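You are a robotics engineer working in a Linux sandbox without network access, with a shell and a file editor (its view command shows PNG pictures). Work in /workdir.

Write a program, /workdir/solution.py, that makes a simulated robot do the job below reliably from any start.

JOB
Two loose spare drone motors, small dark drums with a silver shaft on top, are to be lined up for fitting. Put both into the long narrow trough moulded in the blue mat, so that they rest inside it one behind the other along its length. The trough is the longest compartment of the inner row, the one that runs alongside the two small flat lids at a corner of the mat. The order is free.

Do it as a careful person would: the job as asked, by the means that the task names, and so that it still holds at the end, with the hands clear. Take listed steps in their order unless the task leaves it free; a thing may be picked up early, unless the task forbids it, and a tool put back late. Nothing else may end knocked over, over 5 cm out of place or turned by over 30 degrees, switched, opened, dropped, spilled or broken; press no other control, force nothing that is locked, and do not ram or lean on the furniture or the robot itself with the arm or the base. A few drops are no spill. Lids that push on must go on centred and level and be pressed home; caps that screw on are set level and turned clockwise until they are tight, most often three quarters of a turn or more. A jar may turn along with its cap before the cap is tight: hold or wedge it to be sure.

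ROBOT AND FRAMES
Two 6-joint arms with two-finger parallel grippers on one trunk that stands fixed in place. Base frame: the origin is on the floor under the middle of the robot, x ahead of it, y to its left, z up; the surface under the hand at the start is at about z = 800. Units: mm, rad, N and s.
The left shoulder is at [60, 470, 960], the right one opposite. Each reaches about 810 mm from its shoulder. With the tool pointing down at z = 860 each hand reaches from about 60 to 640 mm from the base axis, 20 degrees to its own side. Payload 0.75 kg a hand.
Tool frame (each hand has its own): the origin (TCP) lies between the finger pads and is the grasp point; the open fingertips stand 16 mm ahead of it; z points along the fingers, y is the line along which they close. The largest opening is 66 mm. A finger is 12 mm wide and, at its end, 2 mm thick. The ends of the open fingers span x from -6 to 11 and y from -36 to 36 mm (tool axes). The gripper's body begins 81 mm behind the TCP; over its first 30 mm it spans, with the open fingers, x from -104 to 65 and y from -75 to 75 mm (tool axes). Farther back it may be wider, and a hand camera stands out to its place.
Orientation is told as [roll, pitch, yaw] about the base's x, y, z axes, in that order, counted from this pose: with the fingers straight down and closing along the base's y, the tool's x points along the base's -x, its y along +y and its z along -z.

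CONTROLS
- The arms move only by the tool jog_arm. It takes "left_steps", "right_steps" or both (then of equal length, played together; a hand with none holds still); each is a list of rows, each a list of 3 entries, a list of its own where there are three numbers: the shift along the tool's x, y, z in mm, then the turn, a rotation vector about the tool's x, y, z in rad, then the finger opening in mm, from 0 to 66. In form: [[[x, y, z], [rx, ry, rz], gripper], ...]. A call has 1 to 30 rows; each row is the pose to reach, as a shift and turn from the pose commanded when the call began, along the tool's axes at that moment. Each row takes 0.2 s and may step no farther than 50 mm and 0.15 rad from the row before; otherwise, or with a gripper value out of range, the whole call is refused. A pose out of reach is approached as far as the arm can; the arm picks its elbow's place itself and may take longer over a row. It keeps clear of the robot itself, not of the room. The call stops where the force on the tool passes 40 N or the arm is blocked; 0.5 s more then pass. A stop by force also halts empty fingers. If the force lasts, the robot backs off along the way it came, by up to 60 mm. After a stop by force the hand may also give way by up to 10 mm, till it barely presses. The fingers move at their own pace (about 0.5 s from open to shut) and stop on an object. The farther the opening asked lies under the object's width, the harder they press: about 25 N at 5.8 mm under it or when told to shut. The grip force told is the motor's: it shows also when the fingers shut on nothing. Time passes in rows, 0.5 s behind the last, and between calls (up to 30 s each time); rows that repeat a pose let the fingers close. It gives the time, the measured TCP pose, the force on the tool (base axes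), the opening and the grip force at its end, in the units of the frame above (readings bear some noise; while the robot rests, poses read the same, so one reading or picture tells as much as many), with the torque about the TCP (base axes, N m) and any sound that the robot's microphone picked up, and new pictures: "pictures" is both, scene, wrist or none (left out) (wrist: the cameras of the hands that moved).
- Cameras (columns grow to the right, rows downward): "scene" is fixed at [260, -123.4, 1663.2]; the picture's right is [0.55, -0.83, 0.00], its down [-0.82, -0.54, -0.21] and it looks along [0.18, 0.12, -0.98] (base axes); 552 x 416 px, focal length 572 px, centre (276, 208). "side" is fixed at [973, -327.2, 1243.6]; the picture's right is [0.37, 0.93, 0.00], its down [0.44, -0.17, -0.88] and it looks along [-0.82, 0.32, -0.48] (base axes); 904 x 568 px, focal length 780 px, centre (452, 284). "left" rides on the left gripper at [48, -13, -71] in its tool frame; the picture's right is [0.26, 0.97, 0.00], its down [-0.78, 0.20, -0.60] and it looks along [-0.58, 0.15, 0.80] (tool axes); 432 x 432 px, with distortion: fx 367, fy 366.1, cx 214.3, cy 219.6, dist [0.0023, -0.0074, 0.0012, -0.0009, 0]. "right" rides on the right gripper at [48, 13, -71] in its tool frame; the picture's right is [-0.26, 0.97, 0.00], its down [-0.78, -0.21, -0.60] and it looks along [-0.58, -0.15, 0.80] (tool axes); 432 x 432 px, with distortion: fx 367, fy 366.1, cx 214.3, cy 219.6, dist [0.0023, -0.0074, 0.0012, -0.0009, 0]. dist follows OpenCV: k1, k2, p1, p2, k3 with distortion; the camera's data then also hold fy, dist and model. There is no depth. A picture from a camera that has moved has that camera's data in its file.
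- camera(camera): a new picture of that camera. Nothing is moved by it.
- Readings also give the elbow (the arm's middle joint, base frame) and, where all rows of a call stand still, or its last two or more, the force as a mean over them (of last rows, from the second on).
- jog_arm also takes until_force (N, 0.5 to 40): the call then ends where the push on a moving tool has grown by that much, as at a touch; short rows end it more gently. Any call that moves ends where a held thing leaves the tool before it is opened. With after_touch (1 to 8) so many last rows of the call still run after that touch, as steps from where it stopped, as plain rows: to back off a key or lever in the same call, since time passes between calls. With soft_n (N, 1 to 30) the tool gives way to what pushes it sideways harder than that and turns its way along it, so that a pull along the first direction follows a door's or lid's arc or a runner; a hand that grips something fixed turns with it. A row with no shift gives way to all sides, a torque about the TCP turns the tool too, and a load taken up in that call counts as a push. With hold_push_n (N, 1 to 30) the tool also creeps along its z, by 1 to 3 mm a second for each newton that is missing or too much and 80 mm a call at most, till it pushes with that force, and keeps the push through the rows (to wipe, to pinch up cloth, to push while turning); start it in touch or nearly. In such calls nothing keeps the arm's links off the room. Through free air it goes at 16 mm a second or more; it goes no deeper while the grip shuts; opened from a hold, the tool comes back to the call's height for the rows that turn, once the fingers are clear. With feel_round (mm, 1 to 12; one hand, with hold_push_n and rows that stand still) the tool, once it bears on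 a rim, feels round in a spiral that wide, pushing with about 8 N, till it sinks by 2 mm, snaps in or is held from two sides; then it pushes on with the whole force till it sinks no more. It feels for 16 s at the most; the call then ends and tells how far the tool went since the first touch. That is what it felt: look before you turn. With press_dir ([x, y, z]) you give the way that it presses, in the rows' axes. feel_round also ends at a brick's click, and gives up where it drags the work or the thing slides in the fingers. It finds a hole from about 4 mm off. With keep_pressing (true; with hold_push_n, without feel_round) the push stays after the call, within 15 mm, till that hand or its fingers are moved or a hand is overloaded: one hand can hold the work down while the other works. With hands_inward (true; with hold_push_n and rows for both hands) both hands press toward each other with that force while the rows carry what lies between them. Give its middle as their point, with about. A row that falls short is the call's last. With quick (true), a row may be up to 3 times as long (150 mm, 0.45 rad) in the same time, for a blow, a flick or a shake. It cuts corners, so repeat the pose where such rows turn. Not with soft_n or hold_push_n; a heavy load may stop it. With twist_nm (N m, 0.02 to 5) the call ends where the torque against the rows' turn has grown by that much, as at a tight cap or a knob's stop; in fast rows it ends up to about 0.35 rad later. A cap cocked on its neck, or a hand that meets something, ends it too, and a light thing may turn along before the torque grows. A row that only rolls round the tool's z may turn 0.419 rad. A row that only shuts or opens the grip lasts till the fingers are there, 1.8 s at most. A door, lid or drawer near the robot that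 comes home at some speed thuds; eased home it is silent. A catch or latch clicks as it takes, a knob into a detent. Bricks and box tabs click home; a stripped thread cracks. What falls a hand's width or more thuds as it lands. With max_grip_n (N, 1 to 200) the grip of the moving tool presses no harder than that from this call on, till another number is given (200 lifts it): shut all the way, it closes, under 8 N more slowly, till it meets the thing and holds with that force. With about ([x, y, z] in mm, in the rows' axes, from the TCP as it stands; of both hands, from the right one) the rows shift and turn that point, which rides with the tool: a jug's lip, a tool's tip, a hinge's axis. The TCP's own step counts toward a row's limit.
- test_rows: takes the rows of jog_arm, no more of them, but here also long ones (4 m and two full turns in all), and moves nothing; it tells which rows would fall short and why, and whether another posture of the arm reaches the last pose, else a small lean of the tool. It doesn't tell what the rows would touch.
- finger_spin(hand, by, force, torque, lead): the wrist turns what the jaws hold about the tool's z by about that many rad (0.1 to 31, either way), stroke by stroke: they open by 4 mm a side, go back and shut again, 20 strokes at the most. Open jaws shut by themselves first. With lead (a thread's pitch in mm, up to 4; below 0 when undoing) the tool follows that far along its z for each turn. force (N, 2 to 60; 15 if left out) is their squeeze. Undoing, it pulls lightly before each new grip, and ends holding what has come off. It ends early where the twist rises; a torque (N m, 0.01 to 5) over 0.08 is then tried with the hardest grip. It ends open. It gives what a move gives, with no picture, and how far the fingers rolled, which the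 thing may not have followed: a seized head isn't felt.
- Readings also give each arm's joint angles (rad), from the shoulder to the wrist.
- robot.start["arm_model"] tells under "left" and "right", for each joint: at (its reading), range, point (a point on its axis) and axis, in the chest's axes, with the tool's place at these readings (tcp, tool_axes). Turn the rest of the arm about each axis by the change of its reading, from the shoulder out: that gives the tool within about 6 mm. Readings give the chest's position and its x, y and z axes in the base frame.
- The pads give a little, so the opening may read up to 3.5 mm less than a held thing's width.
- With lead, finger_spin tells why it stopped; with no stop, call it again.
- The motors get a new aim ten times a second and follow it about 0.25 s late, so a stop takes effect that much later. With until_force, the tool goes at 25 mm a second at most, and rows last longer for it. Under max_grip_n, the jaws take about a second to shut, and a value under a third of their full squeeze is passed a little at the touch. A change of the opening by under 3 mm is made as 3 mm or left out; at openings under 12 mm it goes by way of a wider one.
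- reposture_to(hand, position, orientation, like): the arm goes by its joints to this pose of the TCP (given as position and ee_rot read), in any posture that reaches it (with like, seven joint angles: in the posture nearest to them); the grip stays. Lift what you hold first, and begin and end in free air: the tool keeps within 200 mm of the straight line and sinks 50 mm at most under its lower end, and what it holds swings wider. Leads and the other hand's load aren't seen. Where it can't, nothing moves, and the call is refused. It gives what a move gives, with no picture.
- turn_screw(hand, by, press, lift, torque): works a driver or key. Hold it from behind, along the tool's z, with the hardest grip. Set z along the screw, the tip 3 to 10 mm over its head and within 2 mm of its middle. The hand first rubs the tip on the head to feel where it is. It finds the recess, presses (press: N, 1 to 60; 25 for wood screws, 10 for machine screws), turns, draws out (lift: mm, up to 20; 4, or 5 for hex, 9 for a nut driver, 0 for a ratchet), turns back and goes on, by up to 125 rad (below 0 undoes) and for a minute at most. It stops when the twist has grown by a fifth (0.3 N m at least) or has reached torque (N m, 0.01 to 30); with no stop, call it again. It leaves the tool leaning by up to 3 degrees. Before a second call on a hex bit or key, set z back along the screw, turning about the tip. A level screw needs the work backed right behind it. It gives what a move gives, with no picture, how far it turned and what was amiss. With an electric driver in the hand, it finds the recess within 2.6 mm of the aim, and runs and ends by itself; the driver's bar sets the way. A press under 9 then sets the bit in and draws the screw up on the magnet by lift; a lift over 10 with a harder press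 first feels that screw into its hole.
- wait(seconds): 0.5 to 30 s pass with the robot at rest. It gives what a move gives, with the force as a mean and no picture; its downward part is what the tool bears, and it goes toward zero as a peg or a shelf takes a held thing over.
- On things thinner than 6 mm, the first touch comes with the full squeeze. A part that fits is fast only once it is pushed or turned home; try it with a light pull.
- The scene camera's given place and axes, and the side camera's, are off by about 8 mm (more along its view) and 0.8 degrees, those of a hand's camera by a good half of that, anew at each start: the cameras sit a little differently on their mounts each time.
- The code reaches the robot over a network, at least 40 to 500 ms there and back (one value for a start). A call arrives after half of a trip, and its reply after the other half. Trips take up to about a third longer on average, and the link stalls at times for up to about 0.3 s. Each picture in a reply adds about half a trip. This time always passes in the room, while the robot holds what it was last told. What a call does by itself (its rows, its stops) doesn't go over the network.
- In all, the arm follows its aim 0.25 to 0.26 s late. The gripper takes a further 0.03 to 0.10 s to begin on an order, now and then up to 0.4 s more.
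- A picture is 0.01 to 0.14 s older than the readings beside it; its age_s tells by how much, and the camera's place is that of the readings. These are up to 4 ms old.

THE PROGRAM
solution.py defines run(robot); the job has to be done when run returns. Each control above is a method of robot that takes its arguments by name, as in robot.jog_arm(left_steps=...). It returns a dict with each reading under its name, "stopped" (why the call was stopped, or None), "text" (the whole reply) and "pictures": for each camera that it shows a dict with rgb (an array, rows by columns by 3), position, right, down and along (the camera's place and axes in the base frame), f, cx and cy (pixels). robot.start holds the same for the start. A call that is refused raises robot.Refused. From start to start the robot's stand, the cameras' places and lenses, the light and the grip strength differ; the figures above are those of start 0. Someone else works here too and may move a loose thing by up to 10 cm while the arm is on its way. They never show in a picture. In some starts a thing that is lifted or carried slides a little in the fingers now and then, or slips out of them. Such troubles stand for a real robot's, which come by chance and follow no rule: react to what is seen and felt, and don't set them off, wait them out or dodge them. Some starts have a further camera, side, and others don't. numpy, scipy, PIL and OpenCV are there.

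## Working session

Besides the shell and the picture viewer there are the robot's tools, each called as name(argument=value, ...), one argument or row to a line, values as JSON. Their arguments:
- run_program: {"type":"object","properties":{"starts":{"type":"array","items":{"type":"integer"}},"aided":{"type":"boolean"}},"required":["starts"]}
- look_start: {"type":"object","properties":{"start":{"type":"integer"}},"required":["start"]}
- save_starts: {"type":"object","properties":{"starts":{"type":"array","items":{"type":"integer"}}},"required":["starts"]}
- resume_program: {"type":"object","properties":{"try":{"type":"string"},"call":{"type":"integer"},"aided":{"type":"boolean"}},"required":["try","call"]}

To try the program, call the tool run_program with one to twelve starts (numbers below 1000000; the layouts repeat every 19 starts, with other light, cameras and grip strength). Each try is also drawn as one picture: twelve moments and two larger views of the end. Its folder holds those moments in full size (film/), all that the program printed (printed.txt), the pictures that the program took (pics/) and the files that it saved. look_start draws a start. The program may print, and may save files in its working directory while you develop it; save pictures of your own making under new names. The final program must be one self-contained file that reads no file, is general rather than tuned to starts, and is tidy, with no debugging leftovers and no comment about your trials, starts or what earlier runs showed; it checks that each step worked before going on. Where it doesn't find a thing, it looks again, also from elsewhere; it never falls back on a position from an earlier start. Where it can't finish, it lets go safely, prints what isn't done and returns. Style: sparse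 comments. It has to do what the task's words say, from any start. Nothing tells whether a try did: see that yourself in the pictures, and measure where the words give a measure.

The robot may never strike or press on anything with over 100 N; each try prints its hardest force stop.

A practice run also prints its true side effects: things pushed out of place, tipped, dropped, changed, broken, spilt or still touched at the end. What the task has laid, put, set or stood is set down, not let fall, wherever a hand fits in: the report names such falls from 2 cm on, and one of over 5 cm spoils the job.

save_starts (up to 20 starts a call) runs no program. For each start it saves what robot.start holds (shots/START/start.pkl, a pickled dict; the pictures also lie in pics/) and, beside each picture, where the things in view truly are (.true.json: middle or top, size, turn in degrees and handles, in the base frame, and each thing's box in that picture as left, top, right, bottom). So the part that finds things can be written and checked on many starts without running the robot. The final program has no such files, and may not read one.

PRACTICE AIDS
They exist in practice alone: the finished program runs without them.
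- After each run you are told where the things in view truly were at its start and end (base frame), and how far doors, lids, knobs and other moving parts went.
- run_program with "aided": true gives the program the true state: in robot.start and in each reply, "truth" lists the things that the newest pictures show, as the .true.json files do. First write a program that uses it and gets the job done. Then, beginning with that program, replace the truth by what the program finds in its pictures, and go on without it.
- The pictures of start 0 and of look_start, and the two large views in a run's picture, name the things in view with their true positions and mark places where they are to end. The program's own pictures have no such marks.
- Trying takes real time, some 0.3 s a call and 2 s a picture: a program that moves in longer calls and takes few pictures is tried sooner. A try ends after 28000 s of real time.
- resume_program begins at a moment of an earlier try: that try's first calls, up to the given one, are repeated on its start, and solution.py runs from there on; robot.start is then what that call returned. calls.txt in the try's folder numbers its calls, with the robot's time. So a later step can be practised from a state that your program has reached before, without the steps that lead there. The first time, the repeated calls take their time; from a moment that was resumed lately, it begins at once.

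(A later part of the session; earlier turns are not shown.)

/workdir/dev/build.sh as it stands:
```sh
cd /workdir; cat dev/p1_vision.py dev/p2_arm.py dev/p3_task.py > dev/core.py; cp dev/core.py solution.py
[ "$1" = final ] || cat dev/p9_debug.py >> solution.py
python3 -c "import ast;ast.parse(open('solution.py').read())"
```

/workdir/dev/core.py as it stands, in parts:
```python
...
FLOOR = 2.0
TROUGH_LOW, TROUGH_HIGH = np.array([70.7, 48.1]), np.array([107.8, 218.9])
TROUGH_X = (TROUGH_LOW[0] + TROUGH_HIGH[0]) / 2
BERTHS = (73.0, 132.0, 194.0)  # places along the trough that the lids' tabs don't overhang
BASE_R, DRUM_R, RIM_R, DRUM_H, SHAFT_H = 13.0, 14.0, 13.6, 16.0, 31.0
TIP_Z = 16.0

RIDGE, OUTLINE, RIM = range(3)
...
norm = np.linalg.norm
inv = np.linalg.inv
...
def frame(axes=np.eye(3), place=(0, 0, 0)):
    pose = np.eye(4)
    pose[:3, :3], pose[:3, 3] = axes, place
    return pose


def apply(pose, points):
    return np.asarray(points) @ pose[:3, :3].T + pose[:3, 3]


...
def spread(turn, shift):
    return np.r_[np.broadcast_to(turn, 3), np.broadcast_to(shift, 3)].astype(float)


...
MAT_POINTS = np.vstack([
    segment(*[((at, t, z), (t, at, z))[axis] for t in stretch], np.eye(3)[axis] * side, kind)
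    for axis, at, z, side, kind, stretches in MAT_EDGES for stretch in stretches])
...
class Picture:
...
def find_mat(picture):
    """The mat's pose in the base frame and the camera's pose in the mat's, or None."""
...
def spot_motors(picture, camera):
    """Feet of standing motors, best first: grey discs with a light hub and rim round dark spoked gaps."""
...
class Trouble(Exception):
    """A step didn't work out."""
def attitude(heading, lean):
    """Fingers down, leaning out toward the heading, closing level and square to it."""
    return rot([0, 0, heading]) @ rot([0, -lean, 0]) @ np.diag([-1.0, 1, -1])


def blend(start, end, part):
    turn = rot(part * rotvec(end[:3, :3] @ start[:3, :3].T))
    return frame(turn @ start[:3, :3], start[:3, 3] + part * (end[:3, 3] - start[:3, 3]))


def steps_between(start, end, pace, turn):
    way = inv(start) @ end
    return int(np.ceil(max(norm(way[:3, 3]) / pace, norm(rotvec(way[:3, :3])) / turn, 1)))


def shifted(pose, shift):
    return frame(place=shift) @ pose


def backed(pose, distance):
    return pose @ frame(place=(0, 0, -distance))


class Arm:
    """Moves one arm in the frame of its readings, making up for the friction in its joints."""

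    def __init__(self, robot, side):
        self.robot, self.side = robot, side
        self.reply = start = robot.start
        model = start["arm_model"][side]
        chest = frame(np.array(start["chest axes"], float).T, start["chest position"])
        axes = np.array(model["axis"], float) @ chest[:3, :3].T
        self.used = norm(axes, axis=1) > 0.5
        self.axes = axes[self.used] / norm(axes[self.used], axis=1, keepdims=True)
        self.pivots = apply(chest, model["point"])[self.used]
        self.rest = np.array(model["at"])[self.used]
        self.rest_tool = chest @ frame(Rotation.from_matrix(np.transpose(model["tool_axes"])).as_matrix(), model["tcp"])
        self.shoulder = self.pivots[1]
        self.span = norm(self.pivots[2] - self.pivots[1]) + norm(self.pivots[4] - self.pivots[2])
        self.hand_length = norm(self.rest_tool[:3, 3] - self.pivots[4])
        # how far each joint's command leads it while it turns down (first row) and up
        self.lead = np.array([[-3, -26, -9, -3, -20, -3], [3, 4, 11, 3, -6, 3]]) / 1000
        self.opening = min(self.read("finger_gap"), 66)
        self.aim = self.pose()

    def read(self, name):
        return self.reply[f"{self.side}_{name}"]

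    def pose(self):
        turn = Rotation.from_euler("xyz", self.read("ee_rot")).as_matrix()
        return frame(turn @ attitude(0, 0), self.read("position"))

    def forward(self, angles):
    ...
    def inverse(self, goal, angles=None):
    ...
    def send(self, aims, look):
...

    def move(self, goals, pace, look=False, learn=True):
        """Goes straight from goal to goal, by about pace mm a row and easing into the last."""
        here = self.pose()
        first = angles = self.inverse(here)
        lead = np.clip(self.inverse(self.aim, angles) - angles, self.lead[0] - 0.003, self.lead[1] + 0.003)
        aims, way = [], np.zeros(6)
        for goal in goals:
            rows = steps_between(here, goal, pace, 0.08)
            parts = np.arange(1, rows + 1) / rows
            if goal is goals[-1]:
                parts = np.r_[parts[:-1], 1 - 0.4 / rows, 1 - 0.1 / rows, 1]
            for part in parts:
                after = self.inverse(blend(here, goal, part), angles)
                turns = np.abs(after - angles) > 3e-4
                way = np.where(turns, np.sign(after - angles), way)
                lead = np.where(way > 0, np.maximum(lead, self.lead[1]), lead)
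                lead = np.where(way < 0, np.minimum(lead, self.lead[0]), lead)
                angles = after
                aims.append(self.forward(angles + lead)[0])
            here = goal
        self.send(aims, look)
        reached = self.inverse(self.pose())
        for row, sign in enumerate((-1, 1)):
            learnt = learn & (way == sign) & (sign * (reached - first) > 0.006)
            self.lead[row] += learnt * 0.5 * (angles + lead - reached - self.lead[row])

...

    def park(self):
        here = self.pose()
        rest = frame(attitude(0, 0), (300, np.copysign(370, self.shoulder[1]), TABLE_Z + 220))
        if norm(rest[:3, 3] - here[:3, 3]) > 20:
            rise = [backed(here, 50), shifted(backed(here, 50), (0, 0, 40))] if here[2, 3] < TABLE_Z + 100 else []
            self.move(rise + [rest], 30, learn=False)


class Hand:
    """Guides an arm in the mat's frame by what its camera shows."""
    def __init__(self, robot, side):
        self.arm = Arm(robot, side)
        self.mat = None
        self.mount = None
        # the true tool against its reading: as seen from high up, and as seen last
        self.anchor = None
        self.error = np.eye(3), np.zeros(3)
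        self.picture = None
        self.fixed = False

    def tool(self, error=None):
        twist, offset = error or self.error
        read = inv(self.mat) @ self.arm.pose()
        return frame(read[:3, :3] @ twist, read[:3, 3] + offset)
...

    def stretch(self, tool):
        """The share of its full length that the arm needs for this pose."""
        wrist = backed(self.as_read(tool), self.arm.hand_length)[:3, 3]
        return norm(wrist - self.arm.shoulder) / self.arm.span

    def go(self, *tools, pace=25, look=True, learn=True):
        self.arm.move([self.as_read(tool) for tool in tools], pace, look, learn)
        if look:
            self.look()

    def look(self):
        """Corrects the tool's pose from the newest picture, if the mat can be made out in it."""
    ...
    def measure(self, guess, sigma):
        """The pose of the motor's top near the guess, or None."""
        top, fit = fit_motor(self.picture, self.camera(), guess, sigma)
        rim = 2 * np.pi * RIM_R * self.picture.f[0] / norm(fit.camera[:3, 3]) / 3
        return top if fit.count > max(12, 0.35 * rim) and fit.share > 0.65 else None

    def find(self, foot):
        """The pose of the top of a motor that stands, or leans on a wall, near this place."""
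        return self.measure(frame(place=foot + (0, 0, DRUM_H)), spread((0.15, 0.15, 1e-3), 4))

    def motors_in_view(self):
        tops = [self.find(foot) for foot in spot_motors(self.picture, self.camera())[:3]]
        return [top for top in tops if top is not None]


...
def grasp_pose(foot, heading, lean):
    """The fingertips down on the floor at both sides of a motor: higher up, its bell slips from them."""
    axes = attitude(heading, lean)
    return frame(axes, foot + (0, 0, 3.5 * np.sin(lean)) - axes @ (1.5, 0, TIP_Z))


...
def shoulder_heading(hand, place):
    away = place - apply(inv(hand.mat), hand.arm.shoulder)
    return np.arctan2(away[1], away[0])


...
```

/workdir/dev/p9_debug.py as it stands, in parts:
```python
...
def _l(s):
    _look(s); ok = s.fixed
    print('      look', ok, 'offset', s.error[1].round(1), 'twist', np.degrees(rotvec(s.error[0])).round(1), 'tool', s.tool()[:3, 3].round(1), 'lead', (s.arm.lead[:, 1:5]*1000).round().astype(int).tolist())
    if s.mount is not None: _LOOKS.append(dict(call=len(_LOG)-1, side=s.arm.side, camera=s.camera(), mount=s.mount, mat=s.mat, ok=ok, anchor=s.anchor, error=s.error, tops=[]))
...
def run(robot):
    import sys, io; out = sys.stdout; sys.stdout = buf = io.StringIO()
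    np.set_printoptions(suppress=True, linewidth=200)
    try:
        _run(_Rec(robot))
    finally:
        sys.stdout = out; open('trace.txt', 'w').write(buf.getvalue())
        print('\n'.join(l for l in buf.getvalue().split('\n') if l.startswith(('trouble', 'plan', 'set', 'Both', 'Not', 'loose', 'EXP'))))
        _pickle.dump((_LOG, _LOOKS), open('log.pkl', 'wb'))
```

View /workdir/m0.png

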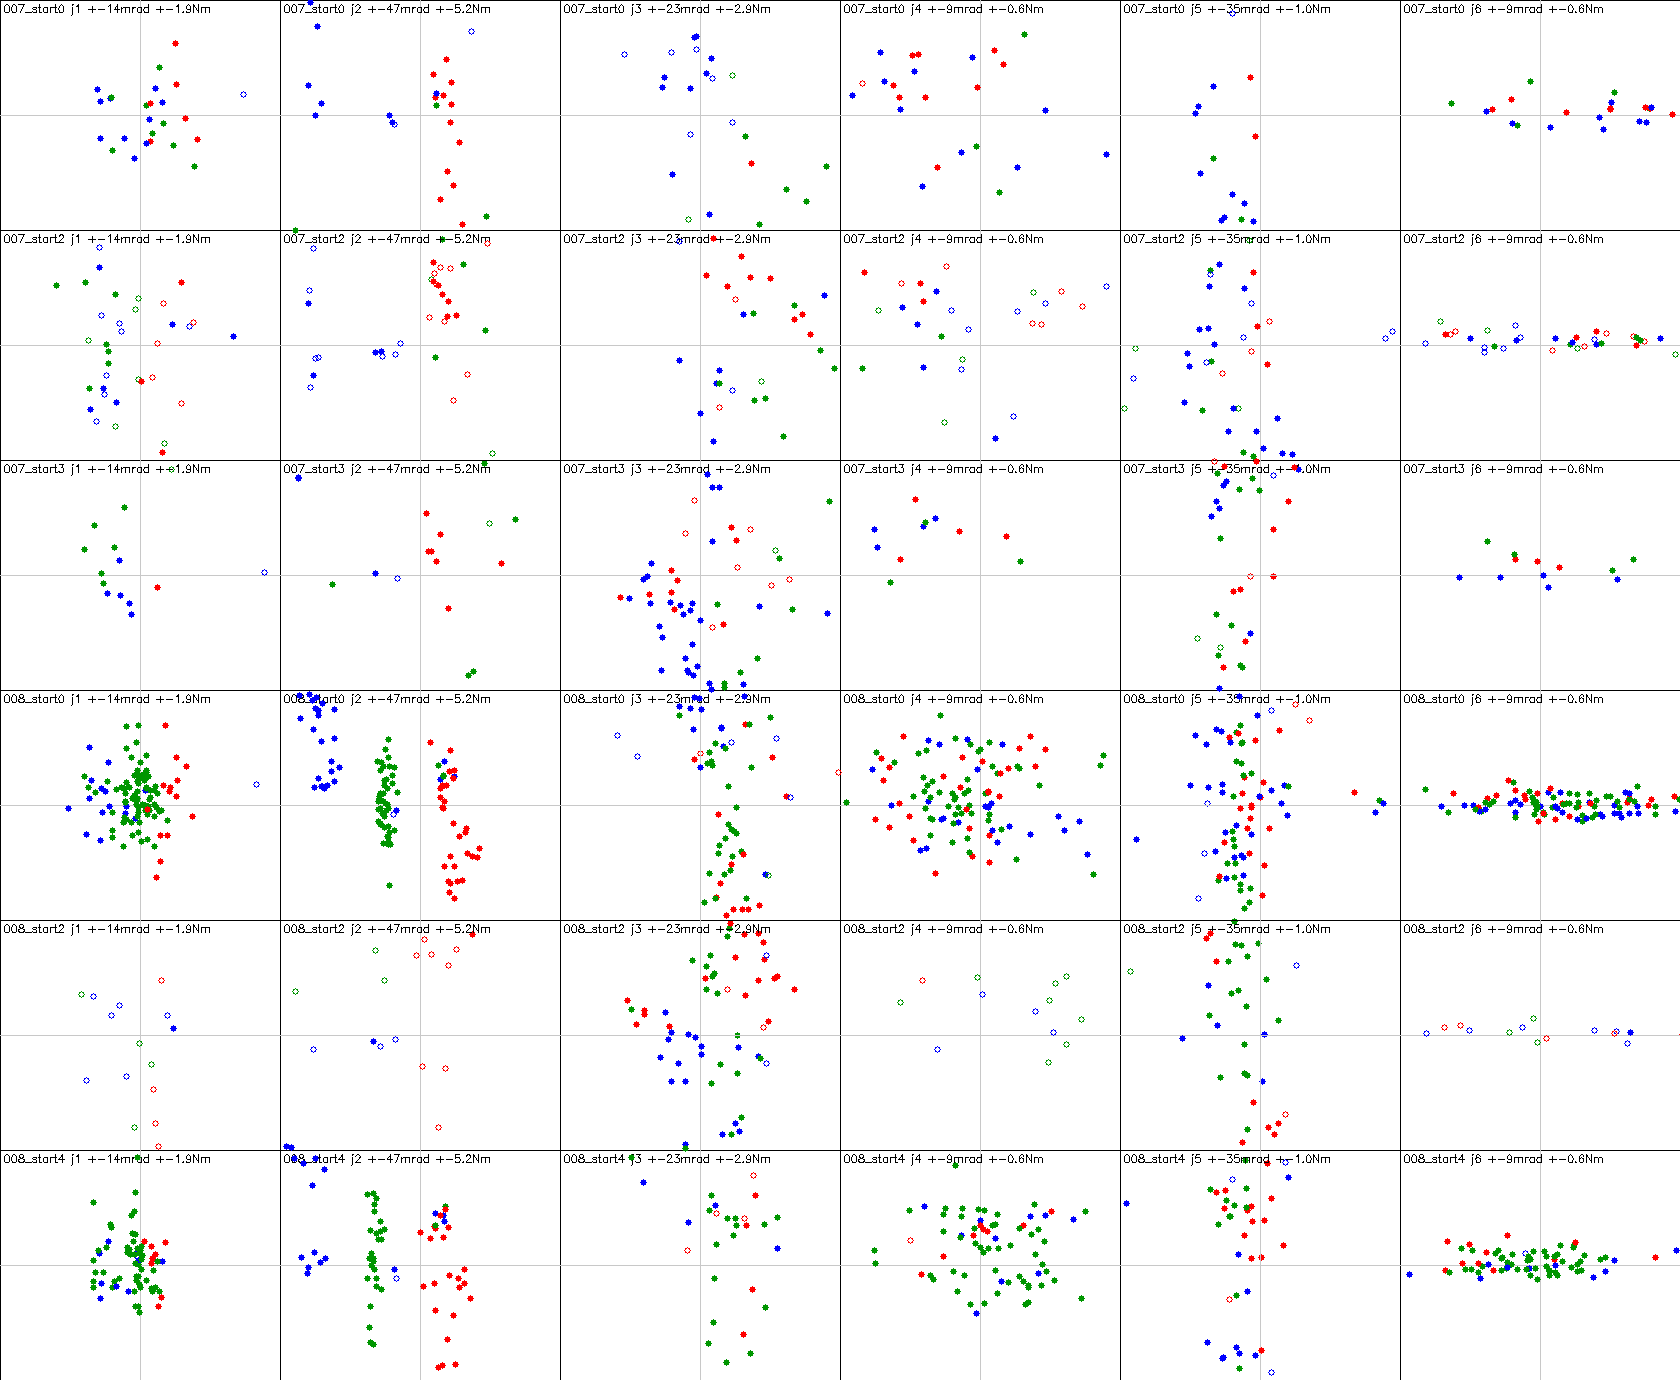

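```bash
cd /workdir; cat > dev/t12.py <<'E'
import sys; sys.path.insert(0,'dev')
from core import *; from dbg import *
class R: pass
for s in (0,1,2):
    r=R(); r.start=pickle.load(open(f'shots/{s}/start.pkl','rb'))
    mat=frame(place=(447.5,(-225,-175,-125)[s],800))
    for side in('right','left'):
        h=Hand(r,side); h.mat=mat
        for name,p in (('m1',(12,115,2)),('m2',(-8,185,2)),('b73',(89,73,2)),('b132',(89,132,2)),('b194',(89,194,2))):
            p=np.array(p,float); nat=shoulder_heading(h,p)
            out=[]
            for hd in (0,np.sign(nat)*0.21,np.sign(nat)*0.42):
                out.append(' '.join(f'{h.stretch(grasp_pose(p,hd,np.radians(l))):.3f}' for l in (16,22,28,34)))
            print(s,side,name,round(np.degrees(nat)),' | '.join(out))
ALL=pickle.load(open('ba.pkl','rb'))
for f,D in ALL.items():
    for s in D:
        d=np.array(D[s])
        if len(d)>12:
            d=d[d[:,18]<900]
            for j in (0,1,2,3,4,5):
                neg=d[d[:,12+j]<-0.01]; pos=d[d[:,12+j]>0.01]
                print(f,s,j+1,'neg',len(neg),np.percentile(neg[:,j],[15,50,85]) if len(neg) else '','pos',len(pos),np.percentile(pos[:,j],[15,50,85]) if len(pos) else '')
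E
python3 dev/t12.py; for s in $(seq 0 19); do python3 -c "
import pickle;r=pickle.load(open('shots/$s/start.pkl','rb'));print($s,r['chest position'],r['chest axes'][0], list(r['pictures']))"; done
```

```text
0 right m1 42 0.823 0.799 0.775 0.754 | 0.811 0.780 0.752 0.725 | 0.802 0.768 0.735 0.704
0 right m2 49 0.890 0.869 0.849 0.831 | 0.876 0.848 0.822 0.798 | 0.865 0.832 0.802 0.773
0 right b73 34 0.872 0.843 0.816 0.790 | 0.861 0.828 0.797 0.767 | 0.856 0.820 0.786 0.753
0 right b132 38 0.934 0.907 0.881 0.858 | 0.922 0.890 0.860 0.832 | 0.914 0.880 0.846 0.814
0 right b194 43 1.005 0.980 0.956 0.935 | 0.992 0.962 0.933 0.906 | 0.983 0.949 0.916 0.886
0 left m1 -55 1.114 1.096 1.079 1.064 | 1.098 1.073 1.050 1.029 | 1.085 1.055 1.026 1.000
0 left m2 -53 0.998 0.979 0.961 0.945 | 0.983 0.957 0.933 0.911 | 0.970 0.940 0.910 0.883
0 left b73 -53 1.240 1.220 1.201 1.184 | 1.225 1.199 1.174 1.151 | 1.213 1.182 1.152 1.124
0 left b132 -50 1.161 1.139 1.119 1.101 | 1.146 1.119 1.093 1.069 | 1.135 1.103 1.072 1.044
0 left b194 -46 1.080 1.057 1.036 1.016 | 1.067 1.038 1.011 0.985 | 1.056 1.023 0.992 0.962
1 right m1 46 0.885 0.862 0.840 0.821 | 0.871 0.842 0.815 0.790 | 0.861 0.828 0.796 0.766
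1 right m2 52 0.957 0.937 0.919 0.902 | 0.942 0.916 0.891 0.868 | 0.930 0.899 0.869 0.841
1 right b73 38 0.924 0.897 0.871 0.848 | 0.912 0.881 0.850 0.822 | 0.905 0.870 0.837 0.805
1 right b132 42 0.991 0.965 0.942 0.920 | 0.978 0.948 0.919 0.892 | 0.969 0.935 0.902 0.872
1 right b194 46 1.066 1.043 1.021 1.000 | 1.052 1.023 0.996 0.970 | 1.042 1.009 0.977 0.948
1 left m1 -53 1.044 1.024 1.006 0.990 | 1.028 1.003 0.978 0.956 | 1.016 0.985 0.956 0.929
1 left m2 -50 0.930 0.909 0.890 0.873 | 0.915 0.888 0.863 0.840 | 0.903 0.872 0.842 0.813
1 left b73 -50 1.173 1.151 1.132 1.114 | 1.158 1.131 1.105 1.081 | 1.147 1.115 1.085 1.056
1 left b132 -47 1.096 1.073 1.052 1.032 | 1.082 1.053 1.027 1.001 | 1.071 1.039 1.007 0.978
1 left b194 -43 1.019 0.994 0.971 0.950 | 1.006 0.976 0.948 0.921 | 0.996 0.963 0.931 0.900
2 right m1 49 0.950 0.928 0.908 0.890 | 0.935 0.908 0.882 0.858 | 0.924 0.892 0.861 0.833
2 right m2 54 1.027 1.008 0.991 0.976 | 1.011 0.986 0.963 0.941 | 0.998 0.968 0.940 0.913
2 right b73 41 0.980 0.955 0.931 0.909 | 0.968 0.937 0.908 0.881 | 0.959 0.925 0.892 0.861
2 right b132 45 1.051 1.027 1.005 0.985 | 1.038 1.009 0.981 0.955 | 1.028 0.995 0.963 0.933
2 right b194 49 1.130 1.108 1.087 1.068 | 1.116 1.088 1.061 1.037 | 1.105 1.072 1.042 1.013
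2 left m1 -50 0.976 0.955 0.935 0.918 | 0.961 0.934 0.908 0.885 | 0.949 0.917 0.887 0.859
2 left m2 -47 0.864 0.841 0.821 0.802 | 0.849 0.821 0.795 0.770 | 0.839 0.806 0.775 0.746
2 left b73 -48 1.107 1.085 1.064 1.044 | 1.093 1.065 1.038 1.013 | 1.082 1.050 1.019 0.989
2 left b132 -44 1.033 1.009 0.986 0.966 | 1.020 0.990 0.962 0.936 | 1.010 0.977 0.945 0.915
2 left b194 -40 0.960 0.934 0.909 0.887 | 0.948 0.917 0.887 0.860 | 0.940 0.905 0.872 0.841
007_start0 right 1 neg 6 [-4.  -3.4 -0.2] pos 2 [3.7 4.1 4.4]
007_start0 right 2 neg 5 [-36.8 -34.3 -17.6] pos 10 [ 5.8  9.1 12.2]
007_start0 right 3 neg 8 [-8.4 -2.9 -1. ] pos 4 [1.7 7.7 8.5]
007_start0 right 4 neg 2 [-5.2 -2.1  1.1] pos 5 [-4.8 -0.2  1.2]
007_start0 right 5 neg 7 [-12.9  -9.1  -3.9] pos 6 [-1.8  1.1  4.7]
007_start0 right 6 neg 5 [-1.   4.8  6.8] pos 3 [-2.8 -1.9  0.6]
007_start2 left 1 neg 4 [-4.1 -3.7 -3.5] pos 0 
007_start2 left 2 neg 2 [-36.8 -36.7 -36.6] pos 7 [ 4.5  8.3 11.7]
007_start2 left 3 neg 6 [-6.7  0.3  5.4] pos 2 [2.2 2.7 3.1]
007_start2 left 4 neg 2 [-0.4  3.3  6.9] pos 2 [3.6 3.8 4. ]
007_start2 left 5 neg 5 [-13.9  -6.9  -5.6] pos 4 [0.9 5.7 6.7]
007_start2 left 6 neg 2 [-3.7 -3.7 -3.7] pos 1 [4.4 4.4 4.4]
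007_start2 right 1 neg 3 [-4.6 -3.7 -2.7] pos 1 [4.1 4.1 4.1]
007_start2 right 2 neg 2 [-36.9 -36.4 -35.8] pos 5 [ 5.5  9.3 10.7]
007_start2 right 3 neg 5 [-2.8  1.1  1.8] pos 1 [4. 4. 4.]
007_start2 right 4 neg 1 [-2.9 -2.9 -2.9] pos 2 [-11.2  -9.8  -8.3]
007_start2 right 5 neg 4 [-7.6 -6.1 -3.6] pos 4 [-1.5 -0.6  1.2]
007_start2 right 6 neg 2 [1.2 1.6 2. ] pos 0 
008_start0 right 1 neg 6 [-5.8 -3.9 -2.7] pos 2 [2.7 3.1 3.5]
008_start0 right 2 neg 22 [-35.7 -32.8 -28.8] pos 29 [ 7.5 11.  15.8]
008_start0 right 3 neg 27 [-6.8 -1.6  2. ] pos 16 [ 3.1  7.5 10.8]
008_start0 right 4 neg 7 [-3.8  5.6  7.5] pos 9 [-4.   1.3  2.5]
008_start0 right 5 neg 24 [-14.4  -9.4  -4. ] pos 26 [-4.5 -1.9  1.8]
008_start0 right 6 neg 15 [-4.2  1.4  5.2] pos 7 [-6.4 -1.7  4.6]
008_start2 left 1 neg 3 [-5.1 -4.7 -2.3] pos 0 
008_start2 left 2 neg 0  pos 4 [-0.3  4.7  9.1]
008_start2 left 3 neg 5 [ 2.4 11.2 13.7] pos 0 
008_start2 left 4 neg 0  pos 0 
008_start2 left 5 neg 3 [-14.7 -13.3  -5.6] pos 1 [-7.6 -7.6 -7.6]
008_start2 left 6 neg 3 [-4.2  3.7  5.2] pos 1 [0.5 0.5 0.5]
008_start4 right 1 neg 2 [-4.  -4.  -3.9] pos 0 
008_start4 right 2 neg 14 [-42.  -35.4 -29.8] pos 21 [ 4.7  7.7 13.3]
008_start4 right 3 neg 16 [-4.7 -1.3  5.3] pos 13 [-9.6  7.2 11. ]
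008_start4 right 4 neg 0  pos 1 [-0.4 -0.4 -0.4]
008_start4 right 5 neg 17 [-13.   -9.4  -0.6] pos 16 [-8.8 -1.3  3.6]
008_start4 right 6 neg 4 [0.1 2.7 7. ] pos 2 [-1.7 -0.6  0.5]
0 [0.0, -0.1, 960.0] [1.0, -0.0002, 0.0] ['scene', 'right', 'left', 'side']
1 [-0.0, -0.1, 959.9] [1.0, -0.0002, 0.0] ['scene', 'right', 'left', 'side']
2 [-0.0, -0.2, 960.0] [1.0, -0.0002, 0.0] ['scene', 'right', 'left', 'side']
3 [0.1, 0.1, 959.9] [1.0, -0.0002, 0.0] ['scene', 'right', 'left', 'side']
4 [-0.2, -0.2, 960.0] [1.0, -0.0002, 0.0] ['scene', 'right', 'left', 'side']
5 [0.1, 0.0, 959.8] [1.0, 0.0, 0.0] ['scene', 'right', 'left', 'side']
6 [0.1, -0.1, 960.0] [1.0, -0.0002, 0.0] ['scene', 'right', 'left', 'side']
7 [-0.0, -0.1, 960.0] [1.0, -0.0002, 0.0] ['scene', 'right', 'left', 'side']
8 [-0.0, 0.1, 960.0] [1.0, 0.0, 0.0] ['scene', 'right', 'left', 'side']
9 [-0.0, -0.1, 960.0] [1.0, -0.0002, 0.0] ['scene', 'right', 'left', 'side']
10 [0.0, -0.0, 960.1] [1.0, 0.0, 0.0] ['scene', 'right', 'left', 'side']
11 [-0.1, 0.1, 959.9] [1.0, -0.0002, 0.0] ['scene', 'right', 'left', 'side']
12 [0.1, 0.1, 960.2] [1.0, 0.0, 0.0] ['scene', 'right', 'left', 'side']
13 [-0.0, 0.1, 960.0] [1.0, -0.0002, 0.0] ['scene', 'right', 'left', 'side']
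14 [0.2, -0.0, 959.8] [1.0, 0.0, 0.0] ['scene', 'right', 'left', 'side']
15 [-0.1, -0.1, 960.2] [1.0, 0.0, 0.0] ['scene', 'right', 'left', 'side']
16 [0.2, 0.1, 959.9] [1.0, 0.0, 0.0] ['scene', 'right', 'left', 'side']
17 [-0.1, -0.1, 960.2] [1.0, 0.0, 0.0] ['scene', 'right', 'left', 'side']
18 [0.1, -0.1, 960.1] [1.0, 0.0, 0.0] ['scene', 'right', 'left', 'side']
19 [-0.2, -0.0, 960.0] [1.0, -0.0002, 0.0] ['scene', 'right', 'left', 'side']
```

```bash
cd /workdir; python3 - <<'E'
p=open('dev/p1_vision.py').read()
p=p.replace('''BERTHS = (73.0, 132.0, 194.0)  # places along the trough that the lids' tabs don't overhang
BASE_R, DRUM_R, RIM_R, DRUM_H, SHAFT_H = 13.0, 14.0, 13.6, 16.0, 31.0
TIP_Z = 16.0
''','''BASE_R, DRUM_R, RIM_R = 13.0, 14.0, 13.6
BELL_H, DRUM_H, SHAFT_H = 12.0, 16.0, 31.0
TIP_X, TIP_Z = 6.0, 16.0  # the fingertips' lower corner, in the tool's frame
''')
open('dev/p1_vision.py','w').write(p)

p=open('dev/p2_arm.py').read()
p=p.replace('''        # how far each joint's command leads it while it turns down (first row) and up
        self.lead = np.array([[-3, -26, -9, -3, -20, -3], [3, 4, 11, 3, -6, 3]]) / 1000
''','''        self.sag = np.array([0, -13, 3, 0, -5, 0]) / 1000
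''')
p=p.replace('''    """Moves one arm in the frame of its readings, making up for the friction in its joints."""
''','''    """Moves one arm in the frame of its readings. Each joint's command leads it by its sag and friction."""

    FRICTION = np.array([4, 22, 5, 2, 4, 2]) / 1000
''')
old=p[p.index("    def move(self"):p.index("    def park(self")]
new='''    def lead(self, angles, share):
        """How far the command leads these angles, cut down to a share of the friction."""
        beyond = self.inverse(self.aim, angles) - angles - self.sag
        return self.sag + np.clip(beyond, -share * self.FRICTION, share * self.FRICTION)

    def move(self, goals, pace, look=False, learn=True):
        """Goes straight from goal to goal, by about pace mm a row and easing into the last."""
        here = self.pose()
        first = angles = self.inverse(here)
        lead = self.lead(angles, 1.15)
        aims, way = [], np.zeros(6)
        for goal in goals:
            rows = steps_between(here, goal, pace, 0.08)
            parts = np.arange(1, rows + 1) / rows
            if goal is goals[-1]:
                parts = np.r_[parts[:-1], 1 - 0.4 / rows, 1 - 0.1 / rows, 1]
            for part in parts:
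                after = self.inverse(blend(here, goal, part), angles)
                way = np.where(np.abs(after - angles) > 3e-4, np.sign(after - angles), way)
                lead = np.where(way, self.sag + way * self.FRICTION, lead)
                angles = after
                aims.append(self.forward(angles + lead)[0])
            here = goal
        self.send(aims, look)
        if learn:
            reached = self.inverse(self.pose())
            self.sag += 0.5 * np.clip(angles - reached, -0.02, 0.02) * (way * (reached - first) > 0.008)

    def grip(self, opening, look=False):
        """Takes most of the push off the joints, then moves the fingers."""
        angles = self.inverse(self.pose())
        slack = self.forward(angles + self.lead(angles, 0.6))[0]
        self.send([slack], False)
        self.opening = opening
        self.send([slack] * 2, look)

'''
p=p.replace(old,new)
open('dev/p2_arm.py','w').write(p)

p=open('dev/p9_debug.py').read()
p=p.replace("'lead', (s.arm.lead[:, 1:5]*1000).round().astype(int).tolist())","'sag', (s.arm.sag*1000).round().astype(int).tolist())")
open('dev/p9_debug.py','w').write(p)
E
cat > dev/p3_task.py <<'E'


OPEN, SQUEEZE, RELEASE = 46.0, 20.0, 38.0
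CARRY_HEIGHT, PRESS = 15.0, 3.5
WALLS = cKDTree(MAT_POINTS[MAT_POINTS[:, 2] > FLOOR + 2.5, :2])
# shift across the trough, place along it and cost: the lids' tabs narrow it at two places
BERTHS = ((0, 73, 0), (-2, 96, 25), (0, 121, 3), (0, 132, 0), (0, 145, 3), (-2, 170, 25), (0, 194, 0))
VIEWS = ((-50, 85, 150), (-45, 125, 135), (-70, 50, 150), (-60, 160, 120), (-30, 20, 130), (-130, 120, 170))

Motor = namedtuple("Motor", "foot seated")
Plan = namedtuple("Plan", "hand foot berth lean heading berth_heading")


def grasp_pose(foot, heading, lean):
    """The fingertips down on the floor at both sides of a motor's base: the bell alone slips from them."""
    axes, x = attitude(heading, lean), 1 + DRUM_H / 2 * np.sin(lean)
    return frame(axes, foot - axes @ (x, 0, TIP_Z + 1.3 + (TIP_X - x) * np.tan(lean)))


def grip_depth(held):
    """How far the fingertips reach past the bell of a motor whose top has this pose in the tool's frame."""
    return -apply(inv(held), (TIP_X, 0, TIP_Z))[2] - BELL_H


def tilt_of(top):
    return norm(top[:2, 2])


def foot_of(top):
    """The middle of a motor's base, at the height of its lowest point."""
    return apply(top, (0, 0, -DRUM_H)) - (0, 0, BASE_R * tilt_of(top))


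def in_trough(foot, slack):
    inset = BASE_R - slack
    return bool(np.all(foot[:2] > TROUGH_LOW + inset) and np.all(foot[:2] < TROUGH_HIGH - inset))


def near(place, other, distance=20):
    return norm((place - other)[:2]) < distance


def wall_room(tool, opening):
    """The least room between the mat's walls and the fingertips as they close."""
    tips = [(x, side * y, TIP_Z) for x in np.linspace(-TIP_X, TIP_X + 2, 5) for side in (-1, 1)
            for y in np.linspace(DRUM_R, opening / 2 + 2, 4)]
    return WALLS.query(apply(tool, tips)[:, :2])[0].min()


def clearance(tools, opening, others, loaded=False):
    """The least room between the hand, at any of these poses, and the other motors."""
    balls = [(x, side * y, TIP_Z - depth, 1) for depth in range(0, 50, 7) for side in (-1, 1)
             for x in (-5 - 0.2 * depth, 0, 7 + 0.2 * depth) for y in (opening / 2, opening / 2 + 1 + 0.4 * depth)]
    balls += [(48, y, -71, 16) for y in (-13, 13)] + [(55, y, -81, 10) for y in range(-65, 66, 13)]
    balls = np.array(balls + [(2, 0, TIP_Z - 4, DRUM_R + 2)] * loaded)
    points = np.array([apply(tool, balls[:, :3]) for tool in tools])
    room = np.inf
    for foot in others:
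        out = norm(points[..., :2] - foot[:2], axis=-1)
        for radius, height in ((DRUM_R, DRUM_H), (3, SHAFT_H)):
            gap = np.hypot(np.maximum(out - radius, 0), np.maximum(points[..., 2] - FLOOR - height, 0))
            room = min(room, (gap - balls[:, 3]).min())
    return room


def approach_room(tool, opening, others):
    return clearance([backed(tool, distance) for distance in (0, 12, 25, 40)], opening, others)


def find_route(hand, start, end, others):
    """A way from one grasp pose to another: low and round the other motor if it can be, else over it."""
    along = (end - start)[:2, 3]
    aside = np.array([-along[1], along[0], 0]) / max(norm(along), 1)
    for height in (CARRY_HEIGHT, SHAFT_H + 9):
        first, last = shifted(start, (0, 0, height)), shifted(end, (0, 0, height))
        room = min(7, clearance([first, last], 2 * DRUM_R, others, loaded=True) - 0.5)
        for detour in (0, 25, -25, 50, -50, 75, -75):
            for part in (0.5, 0.25, 0.75)[:3 if detour else 1]:
                via = shifted(blend(first, last, part), detour * aside)
                if detour and (hand.stretch(via) > 0.96 or via[0, 3] > TROUGH_X + 5):
                    continue
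                way = [blend(a, b, t) for a, b in ((first, via), (via, last)) for t in np.linspace(0, 1, 10)]
                if clearance(way, 2 * DRUM_R, others, loaded=True) > room:
                    return [first] + [via] * bool(detour) + [last]
    return [first, last]


def stance(hand, foot, wanted, lean, opening, others):
    """The cost and heading of the best way to stand the fingers round this place, or None."""
    best = None
    for turn in np.radians([0, 12, -12, 24, -24, 36, -36, 50, -50, 65, -65, 80, -80, 95, -95]):
        if best and best[0] <= 12 * abs(turn):
            break
        heading = wanted + turn
        tool = grasp_pose(foot, heading, lean)
        stretch = hand.stretch(tool)
        if abs(heading - hand.bearing(foot)) < 1.6 and stretch < 0.965 and approach_room(tool, opening, others) > 4:
            cost = 12 * abs(turn) + 12 * max(0, 2.5 - wall_room(tool, opening)) + 3000 * max(0, stretch - 0.9) ** 2
            cost += 15 * sum(near(foot, place, 6) and abs(heading - way) < 0.1 for place, way in hand.misses)
            best = min(best or (cost, heading), (cost, heading))
    return best


def plans(hand, foot, berth, others):
    """Ways for this hand to take a motor to a berth, each with its cost."""
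    square = np.pi * np.round(hand.bearing(berth) / np.pi)
    wanted = square + np.clip(hand.bearing(berth) - square, -0.21, 0.21)
    for lean in np.radians(np.arange(16, 39, 3)):
        down = stance(hand, berth, wanted, lean, RELEASE, others)
        up = down and abs(down[1] - square) < 0.45 and stance(hand, foot, down[1], lean, OPEN, others)
        if up:
            yield np.degrees(lean) + down[0] + up[0], Plan(hand, foot, berth, lean, up[1], down[1])


def route_cost(plan, others):
    route = find_route(plan.hand, grasp_pose(plan.foot, plan.heading, plan.lean),
                       grasp_pose(plan.berth, plan.berth_heading, plan.lean), others)
    return 0.04 * norm(np.diff([tool[:3, 3] for tool in route], axis=0), axis=1).sum() + 0.5 * route[0][2, 3]


class Job:
    def __init__(self, robot):
        self.robot = robot
        self.hands = [Hand(robot, side) for side in ("left", "right")]
        self.active = None
        self.held = None  # the gripped motor's top in the tool's frame
        self.motors = []  # the last one seen comes first

    def seated(self):
        return sum(motor.seated for motor in self.motors)

    def others(self, foot):
        return [motor.foot for motor in self.motors if not near(motor.foot, foot)]

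    def forget(self, foot):
        self.motors = [motor for motor in self.motors if not near(motor.foot, foot)]

    def note(self, hand, top):
        foot = foot_of(top)
        self.forget(foot)
        self.motors = [Motor(foot, hand.fixed and in_trough(foot, 1.5) and tilt_of(top) < 0.1)] + self.motors[:1]
        return self.motors[0]

    def look_round(self, hand):
        for top in hand.motors_in_view():
            self.note(hand, top)

    def clear_hands(self):
        self.active = None
        for hand in sorted(self.hands, key=lambda hand: hand.arm.pose()[2, 3]):
            hand.arm.park()

    def survey(self, name):
        """Finds the mat and the motors with a fixed camera."""
        picture = Picture(self.robot.camera(camera=name)["pictures"][name])
        found = find_mat(picture)
        if found is None:
            return []
        mat, camera = found
        for hand in self.hands:
            hand.mat = mat
        return spot_motors(picture, camera)[:2]

    def search(self):
        """Looks for both motors with the arms out of the way, and if need be from the hands."""
        self.clear_hands()
        seated = [motor for motor in self.motors if motor.seated]
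        for name in ("scene", "side"):
            feet = self.survey(name) if name in self.robot.start["pictures"] else []
            if len(feet) == 2:
                self.motors = [Motor(foot, any(near(foot, motor.foot, 6) for motor in seated)) for foot in feet]
                return
        if self.hands[0].mat is None:
            raise Trouble("the mat isn't to be seen")
        self.motors = []
        for hand in self.hands:
            for _ in self.tour(hand):
                self.look_round(hand)
                if len(self.motors) == 2:
                    return
        if len(self.motors) == self.seated():
            raise Trouble("a motor is missing")

    def tour(self, hand):
        """Takes a hand over the mat; halts wherever it has made out its own fingers and the mat."""
        self.clear_hands()
        hand.arm.opening = OPEN
        for view in np.array(VIEWS, float):
            tool = frame(attitude(0.4 * hand.bearing(view), 0.25), view)
            if hand.stretch(tool) < 0.96:
                hand.anchor = None
                hand.go(tool, pace=30, learn=False)
                if hand.fixed:
                    self.active = hand
                    yield view

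    def take_up(self, hand):
        if next(self.tour(hand), None) is None:
            hand.blind += 1
            raise Trouble(f"the {hand.arm.side} hand can't make out the mat")

    def plan(self):
        options = []
        for foot in (motor.foot for motor in self.motors if not motor.seated):
            others = self.others(foot)
            for across, along, tight in BERTHS:
                berth = np.array([TROUGH_X + across, along, FLOOR])
                for hand in self.hands * (not any(near(berth, other, 46) for other in others)):
                    for cost, plan in sorted(plans(hand, foot, berth, others), key=lambda option: option[0])[:1]:
                        cost += tight + route_cost(plan, others) + 10 * (hand is not self.active) + 50 * hand.blind
                        options.append((cost, plan))
        if not options:
            self.motors = []
            raise Trouble("no hand can get at the motor")
        return min(options, key=lambda option: option[0])[1]

    def track(self, hand, foot):
        """The pose of the top of the motor that was at this place."""
        top = hand.find(foot)
        if top is None:
            self.forget(foot)
            raise Trouble("the motor isn't where it was")
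        return top

    def pick(self, plan):
        """Grips the motor, unless a close look shows that it rests in the trough already."""
        hand, foot = plan.hand, plan.foot
        hand.arm.opening = OPEN
        heights, presses = [90, 42, 10], [-PRESS, -PRESS, -2 * PRESS]
        while heights:
            height = heights.pop(0)
            goal = grasp_pose(foot, plan.heading, plan.lean)
            if approach_room(goal, OPEN, self.others(foot)) < 1:
                raise Trouble("the other motor is in the way")
            hand.go(backed(goal, height) if height > 0 else shifted(goal, (0, 0, height)),
                    pace=25 if height > 40 else 8, learn=height > 0)
            top = self.track(hand, foot)
            self.note(hand, top)
            self.look_round(hand)
            foot, seated = self.note(hand, top)
            if seated and height < 90:
                return self.withdraw(hand)
            held = inv(hand.tool()) @ top
            miss = apply(inv(hand.tool()), grasp_pose(foot, plan.heading, plan.lean)[:3, 3])
            print("pick", height, foot.round(1), np.degrees(top[:2, 2]).round(1), miss.round(1), grip_depth(held).round(1))
            astride = abs(miss[0]) < 4 and abs(miss[1]) < 5
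            if height < 0 and astride and grip_depth(held) > 1.5:
                self.held = held
                self.forget(foot)
                hand.arm.grip(SQUEEZE, look=True)
                hand.look()
                return self.check_load(hand)
            if presses and not heights:
                heights = [10] * (not astride) + [presses.pop(0)]
        hand.misses.append((foot, plan.heading))
        raise Trouble("the fingers won't settle round the motor")

    def see_load(self, hand):
        """The pose of the gripped motor's top, which may have slid, or None."""
        if SQUEEZE + 2 < hand.arm.read("finger_gap") < 2 * DRUM_R + 3:
            for drop, sigma in ((0, spread((0.05, 0.05, 1e-3), 2)), (6, spread((0.2, 0.2, 1e-3), 6))):
                top = hand.measure(shifted(hand.tool() @ self.held, (0, 0, -drop)), sigma)
                if top is not None:
                    self.held = inv(hand.tool()) @ top
                    print("held", self.held[:3, 3].round(1), foot_of(top).round(1), np.degrees(top[:2, 2]).round(1), grip_depth(self.held).round(1))
                    return top
        return None

    def check_load(self, hand):
        """The foot of the motor, which has to be safe in the fingers."""
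        top = self.see_load(hand)
        if top is None or grip_depth(self.held) < -1:
            raise Trouble("the motor has slipped")
        return foot_of(top)

    def carry(self, plan, foot):
        hand, start = plan.hand, plan.hand.tool()
        end = grasp_pose(np.r_[plan.berth[:2], foot[2]], plan.berth_heading, plan.lean)
        route = find_route(hand, start, end, self.others(foot))
        rest = route[0][2, 3] - start[2, 3]
        for _ in range(3):
            before = hand.arm.pose()[2, 3]
            hand.go(shifted(hand.tool(), (0, 0, rest)), pace=6)
            rest -= hand.arm.pose()[2, 3] - before
            self.check_load(hand)
            if rest < 3.5:
                break
        level = hand.tool()[2, 3] + rest - route[0][2, 3]
        hand.go(*[shifted(tool, (0, 0, level)) for tool in route[1:]], pace=12)

    def set_down(self, plan):
        hand, axes = plan.hand, attitude(plan.berth_heading, plan.lean)
        height = CARRY_HEIGHT
        for _ in range(8):
            foot = self.check_load(hand)
            miss = foot - plan.berth
            print("place", height, miss.round(1))
            if height < 0 and in_trough(foot, -0.5) and miss[2] < 1.5 - 0.4 * (height + PRESS):
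                break
            centred = hand.fixed and abs(miss[0]) < 2.5 and abs(miss[1]) < 4
            height = min(height, 0) - PRESS if centred and miss[2] < 10 else 7.0
            place = plan.berth + (0, 0, height) - foot_of(frame(axes) @ self.held)
            hand.go(frame(axes, place), pace=5, learn=height > 0)
        else:
            hand.misses.append((plan.berth, plan.berth_heading))
            raise Trouble("the motor won't go into the trough")
        self.let_go(hand)
        self.withdraw(hand)
        top = self.track(hand, foot)
        print("set down at", foot_of(top).round(1), np.degrees(top[:2, 2]).round(1))
        if not self.note(hand, top).seated:
            raise Trouble("the motor doesn't rest in the trough")

    def let_go(self, hand):
        hand.arm.grip(RELEASE)
        self.held = None

    def withdraw(self, hand):
        rise = max(0, 75 - hand.tool()[2, 3])
        hand.go(backed(hand.tool(), 0.35 * rise), backed(hand.tool(), 1.1 * rise), pace=10)

    def recover(self):
        """Puts down what the working hand holds, draws it back and looks what lies there."""
        hand = self.active
        if hand is None:
            return
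        if self.held is not None:
            hand.arm.send([hand.arm.aim], look=True)
            hand.look()
            top = self.see_load(hand)
            height = foot_of(hand.tool() @ self.held)[2] - (FLOOR if top is not None else CARRY_HEIGHT)
            if height > 2:
                hand.go(shifted(hand.tool(), (0, 0, -height - 1)), pace=5, look=False, learn=False)
            self.let_go(hand)
        self.withdraw(hand)
        self.look_round(hand)

    def step(self):
        """Does the next thing that needs doing; tells whether the job is seen to be done."""
        if len(self.motors) < 2 or self.seated() == 2:
            self.search()
            print("loose", self.motors)
            if self.seated() == 2:
                self.clear_hands()
                return True
        plan = self.plan()
        if plan.hand is not self.active:
            self.take_up(plan.hand)
        print("plan", plan.hand.arm.side, plan.foot.round(), plan.berth, np.degrees(plan[3:]).round())
        foot = self.pick(plan)
        if foot is not None:
            self.carry(plan, foot)
            self.set_down(plan)
        return False


def run(robot):
    job = Job(robot)

    def persist(action):
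        for _ in range(3):
            try:
                return action()
            except (Trouble, robot.Refused) as trouble:
                print(f"Trouble: {trouble}.")

    for _ in range(20):
        try:
            if job.step():
                print("Both motors rest in the trough.")
                return
        except (Trouble, robot.Refused) as trouble:
            print(f"Trouble: {trouble}.")
            persist(job.recover)
    persist(job.clear_hands)
    print(f"Not done: {job.seated()} of the 2 motors are known to rest in the trough.")
E
python3 - <<'E'
p=open('/workdir/dev/p2_arm.py').read()
p=p.replace('''        self.picture = None
        self.fixed = False

    def tool''','''        self.picture = None
        self.fixed = False
        self.blind = 0  # how often it has failed to make out the mat
        self.misses = []  # places and headings at which it has failed

    def tool''')
p=p.replace('''    def stretch(self, tool):''','''    def bearing(self, place):
        away = place - apply(inv(self.mat), self.arm.shoulder)
        return np.arctan2(away[1], away[0])

    def stretch(self, tool):''')
open('/workdir/dev/p2_arm.py','w').write(p)
p=open('/workdir/dev/p9_debug.py').read()
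p=p.replace("('trouble', 'plan'","('Trouble', 'plan'")
open('/workdir/dev/p9_debug.py','w').write(p)
E
sh dev/build.sh
cat > dev/t13.py <<'E'
import sys; sys.path.insert(0,'dev')
from core import *; from dbg import *
class R: pass
for s in (0,1,2):
    r=R(); r.start=pickle.load(open(f'shots/{s}/start.pkl','rb'))
    job=Job(r)
    for h in job.hands: h.mat=frame(place=(447.5,(-225,-175,-125)[s],800))
    print([[round(h.stretch(frame(attitude(0.4*h.bearing(v),0.25),v)),2) for v in np.array(VIEWS,float)] for h in job.hands])
    job.motors=[Motor(np.array([12.,115,2]),False),Motor(np.array([-8.,185,2]),False)]
    for k in range(2):
        t=time.time(); p=job.plan(); 
        print(s,p.hand.arm.side,p.foot,p.berth,np.degrees(p[3:]),round(p.hand.stretch(grasp_pose(p.foot,p.heading,p.lean)),3),round(p.hand.stretch(grasp_pose(p.berth,p.berth_heading,p.lean)),3),[x[:3,3].round() for x in find_route(p.hand, grasp_pose(p.foot,p.heading,p.lean),grasp_pose(p.berth,p.berth_heading,p.lean),job.others(p.foot))],round(time.time()-t,1))
        job.forget(p.foot); job.motors.append(Motor(p.berth,True)); job.active=p.hand
E
python3 dev/t13.py
```

```text
[[np.float64(1.13), np.float64(1.07), np.float64(1.16), np.float64(1.0), np.float64(1.23), np.float64(1.03)], [np.float64(0.77), np.float64(0.81), np.float64(0.71), np.float64(0.83), np.float64(0.71), np.float64(0.75)]]
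0 right [ 12. 115.   2.] [89.2 73.   2. ] [16. 12. 12.] 0.812 0.864 [array([ 10., 115.,  35.]), array([87., 73., 35.])] 0.4
0 right [ -8. 185.   2.] [ 89.2 132.    2. ] [16. 12. 12.] 0.877 0.924 [array([-10., 185.,  35.]), array([ 87., 132.,  35.])] 0.1
[[np.float64(1.06), np.float64(1.0), np.float64(1.09), np.float64(0.93), np.float64(1.16), np.float64(0.96)], [np.float64(0.83), np.float64(0.87), np.float64(0.77), np.float64(0.89), np.float64(0.76), np.float64(0.81)]]
1 right [ 12. 115.   2.] [89.2 73.   2. ] [16. 12. 12.] 0.873 0.915 [array([ 10., 115.,  35.]), array([87., 73., 35.])] 0.5
1 right [ -8. 185.   2.] [ 89.2 132.    2. ] [25. 12. 12.] 0.906 0.936 [array([-12., 184.,  35.]), array([ 86., 131.,  35.])] 0.1
[[np.float64(0.99), np.float64(0.93), np.float64(1.02), np.float64(0.87), np.float64(1.09), np.float64(0.89)], [np.float64(0.89), np.float64(0.93), np.float64(0.83), np.float64(0.96), np.float64(0.82), np.float64(0.88)]]
2 left [ -8. 185.   2.] [ 89.2 194.    2. ] [ 19. -12. -12.] 0.837 0.935 [array([-10., 186.,  35.]), array([ 87., 195.,  35.])] 0.4
2 right [ 12. 115.   2.] [89.2 73.   2. ] [25. 12. 12.] 0.897 0.925 [array([  8., 114.,  35.]), array([86., 72., 35.])] 0.2
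```

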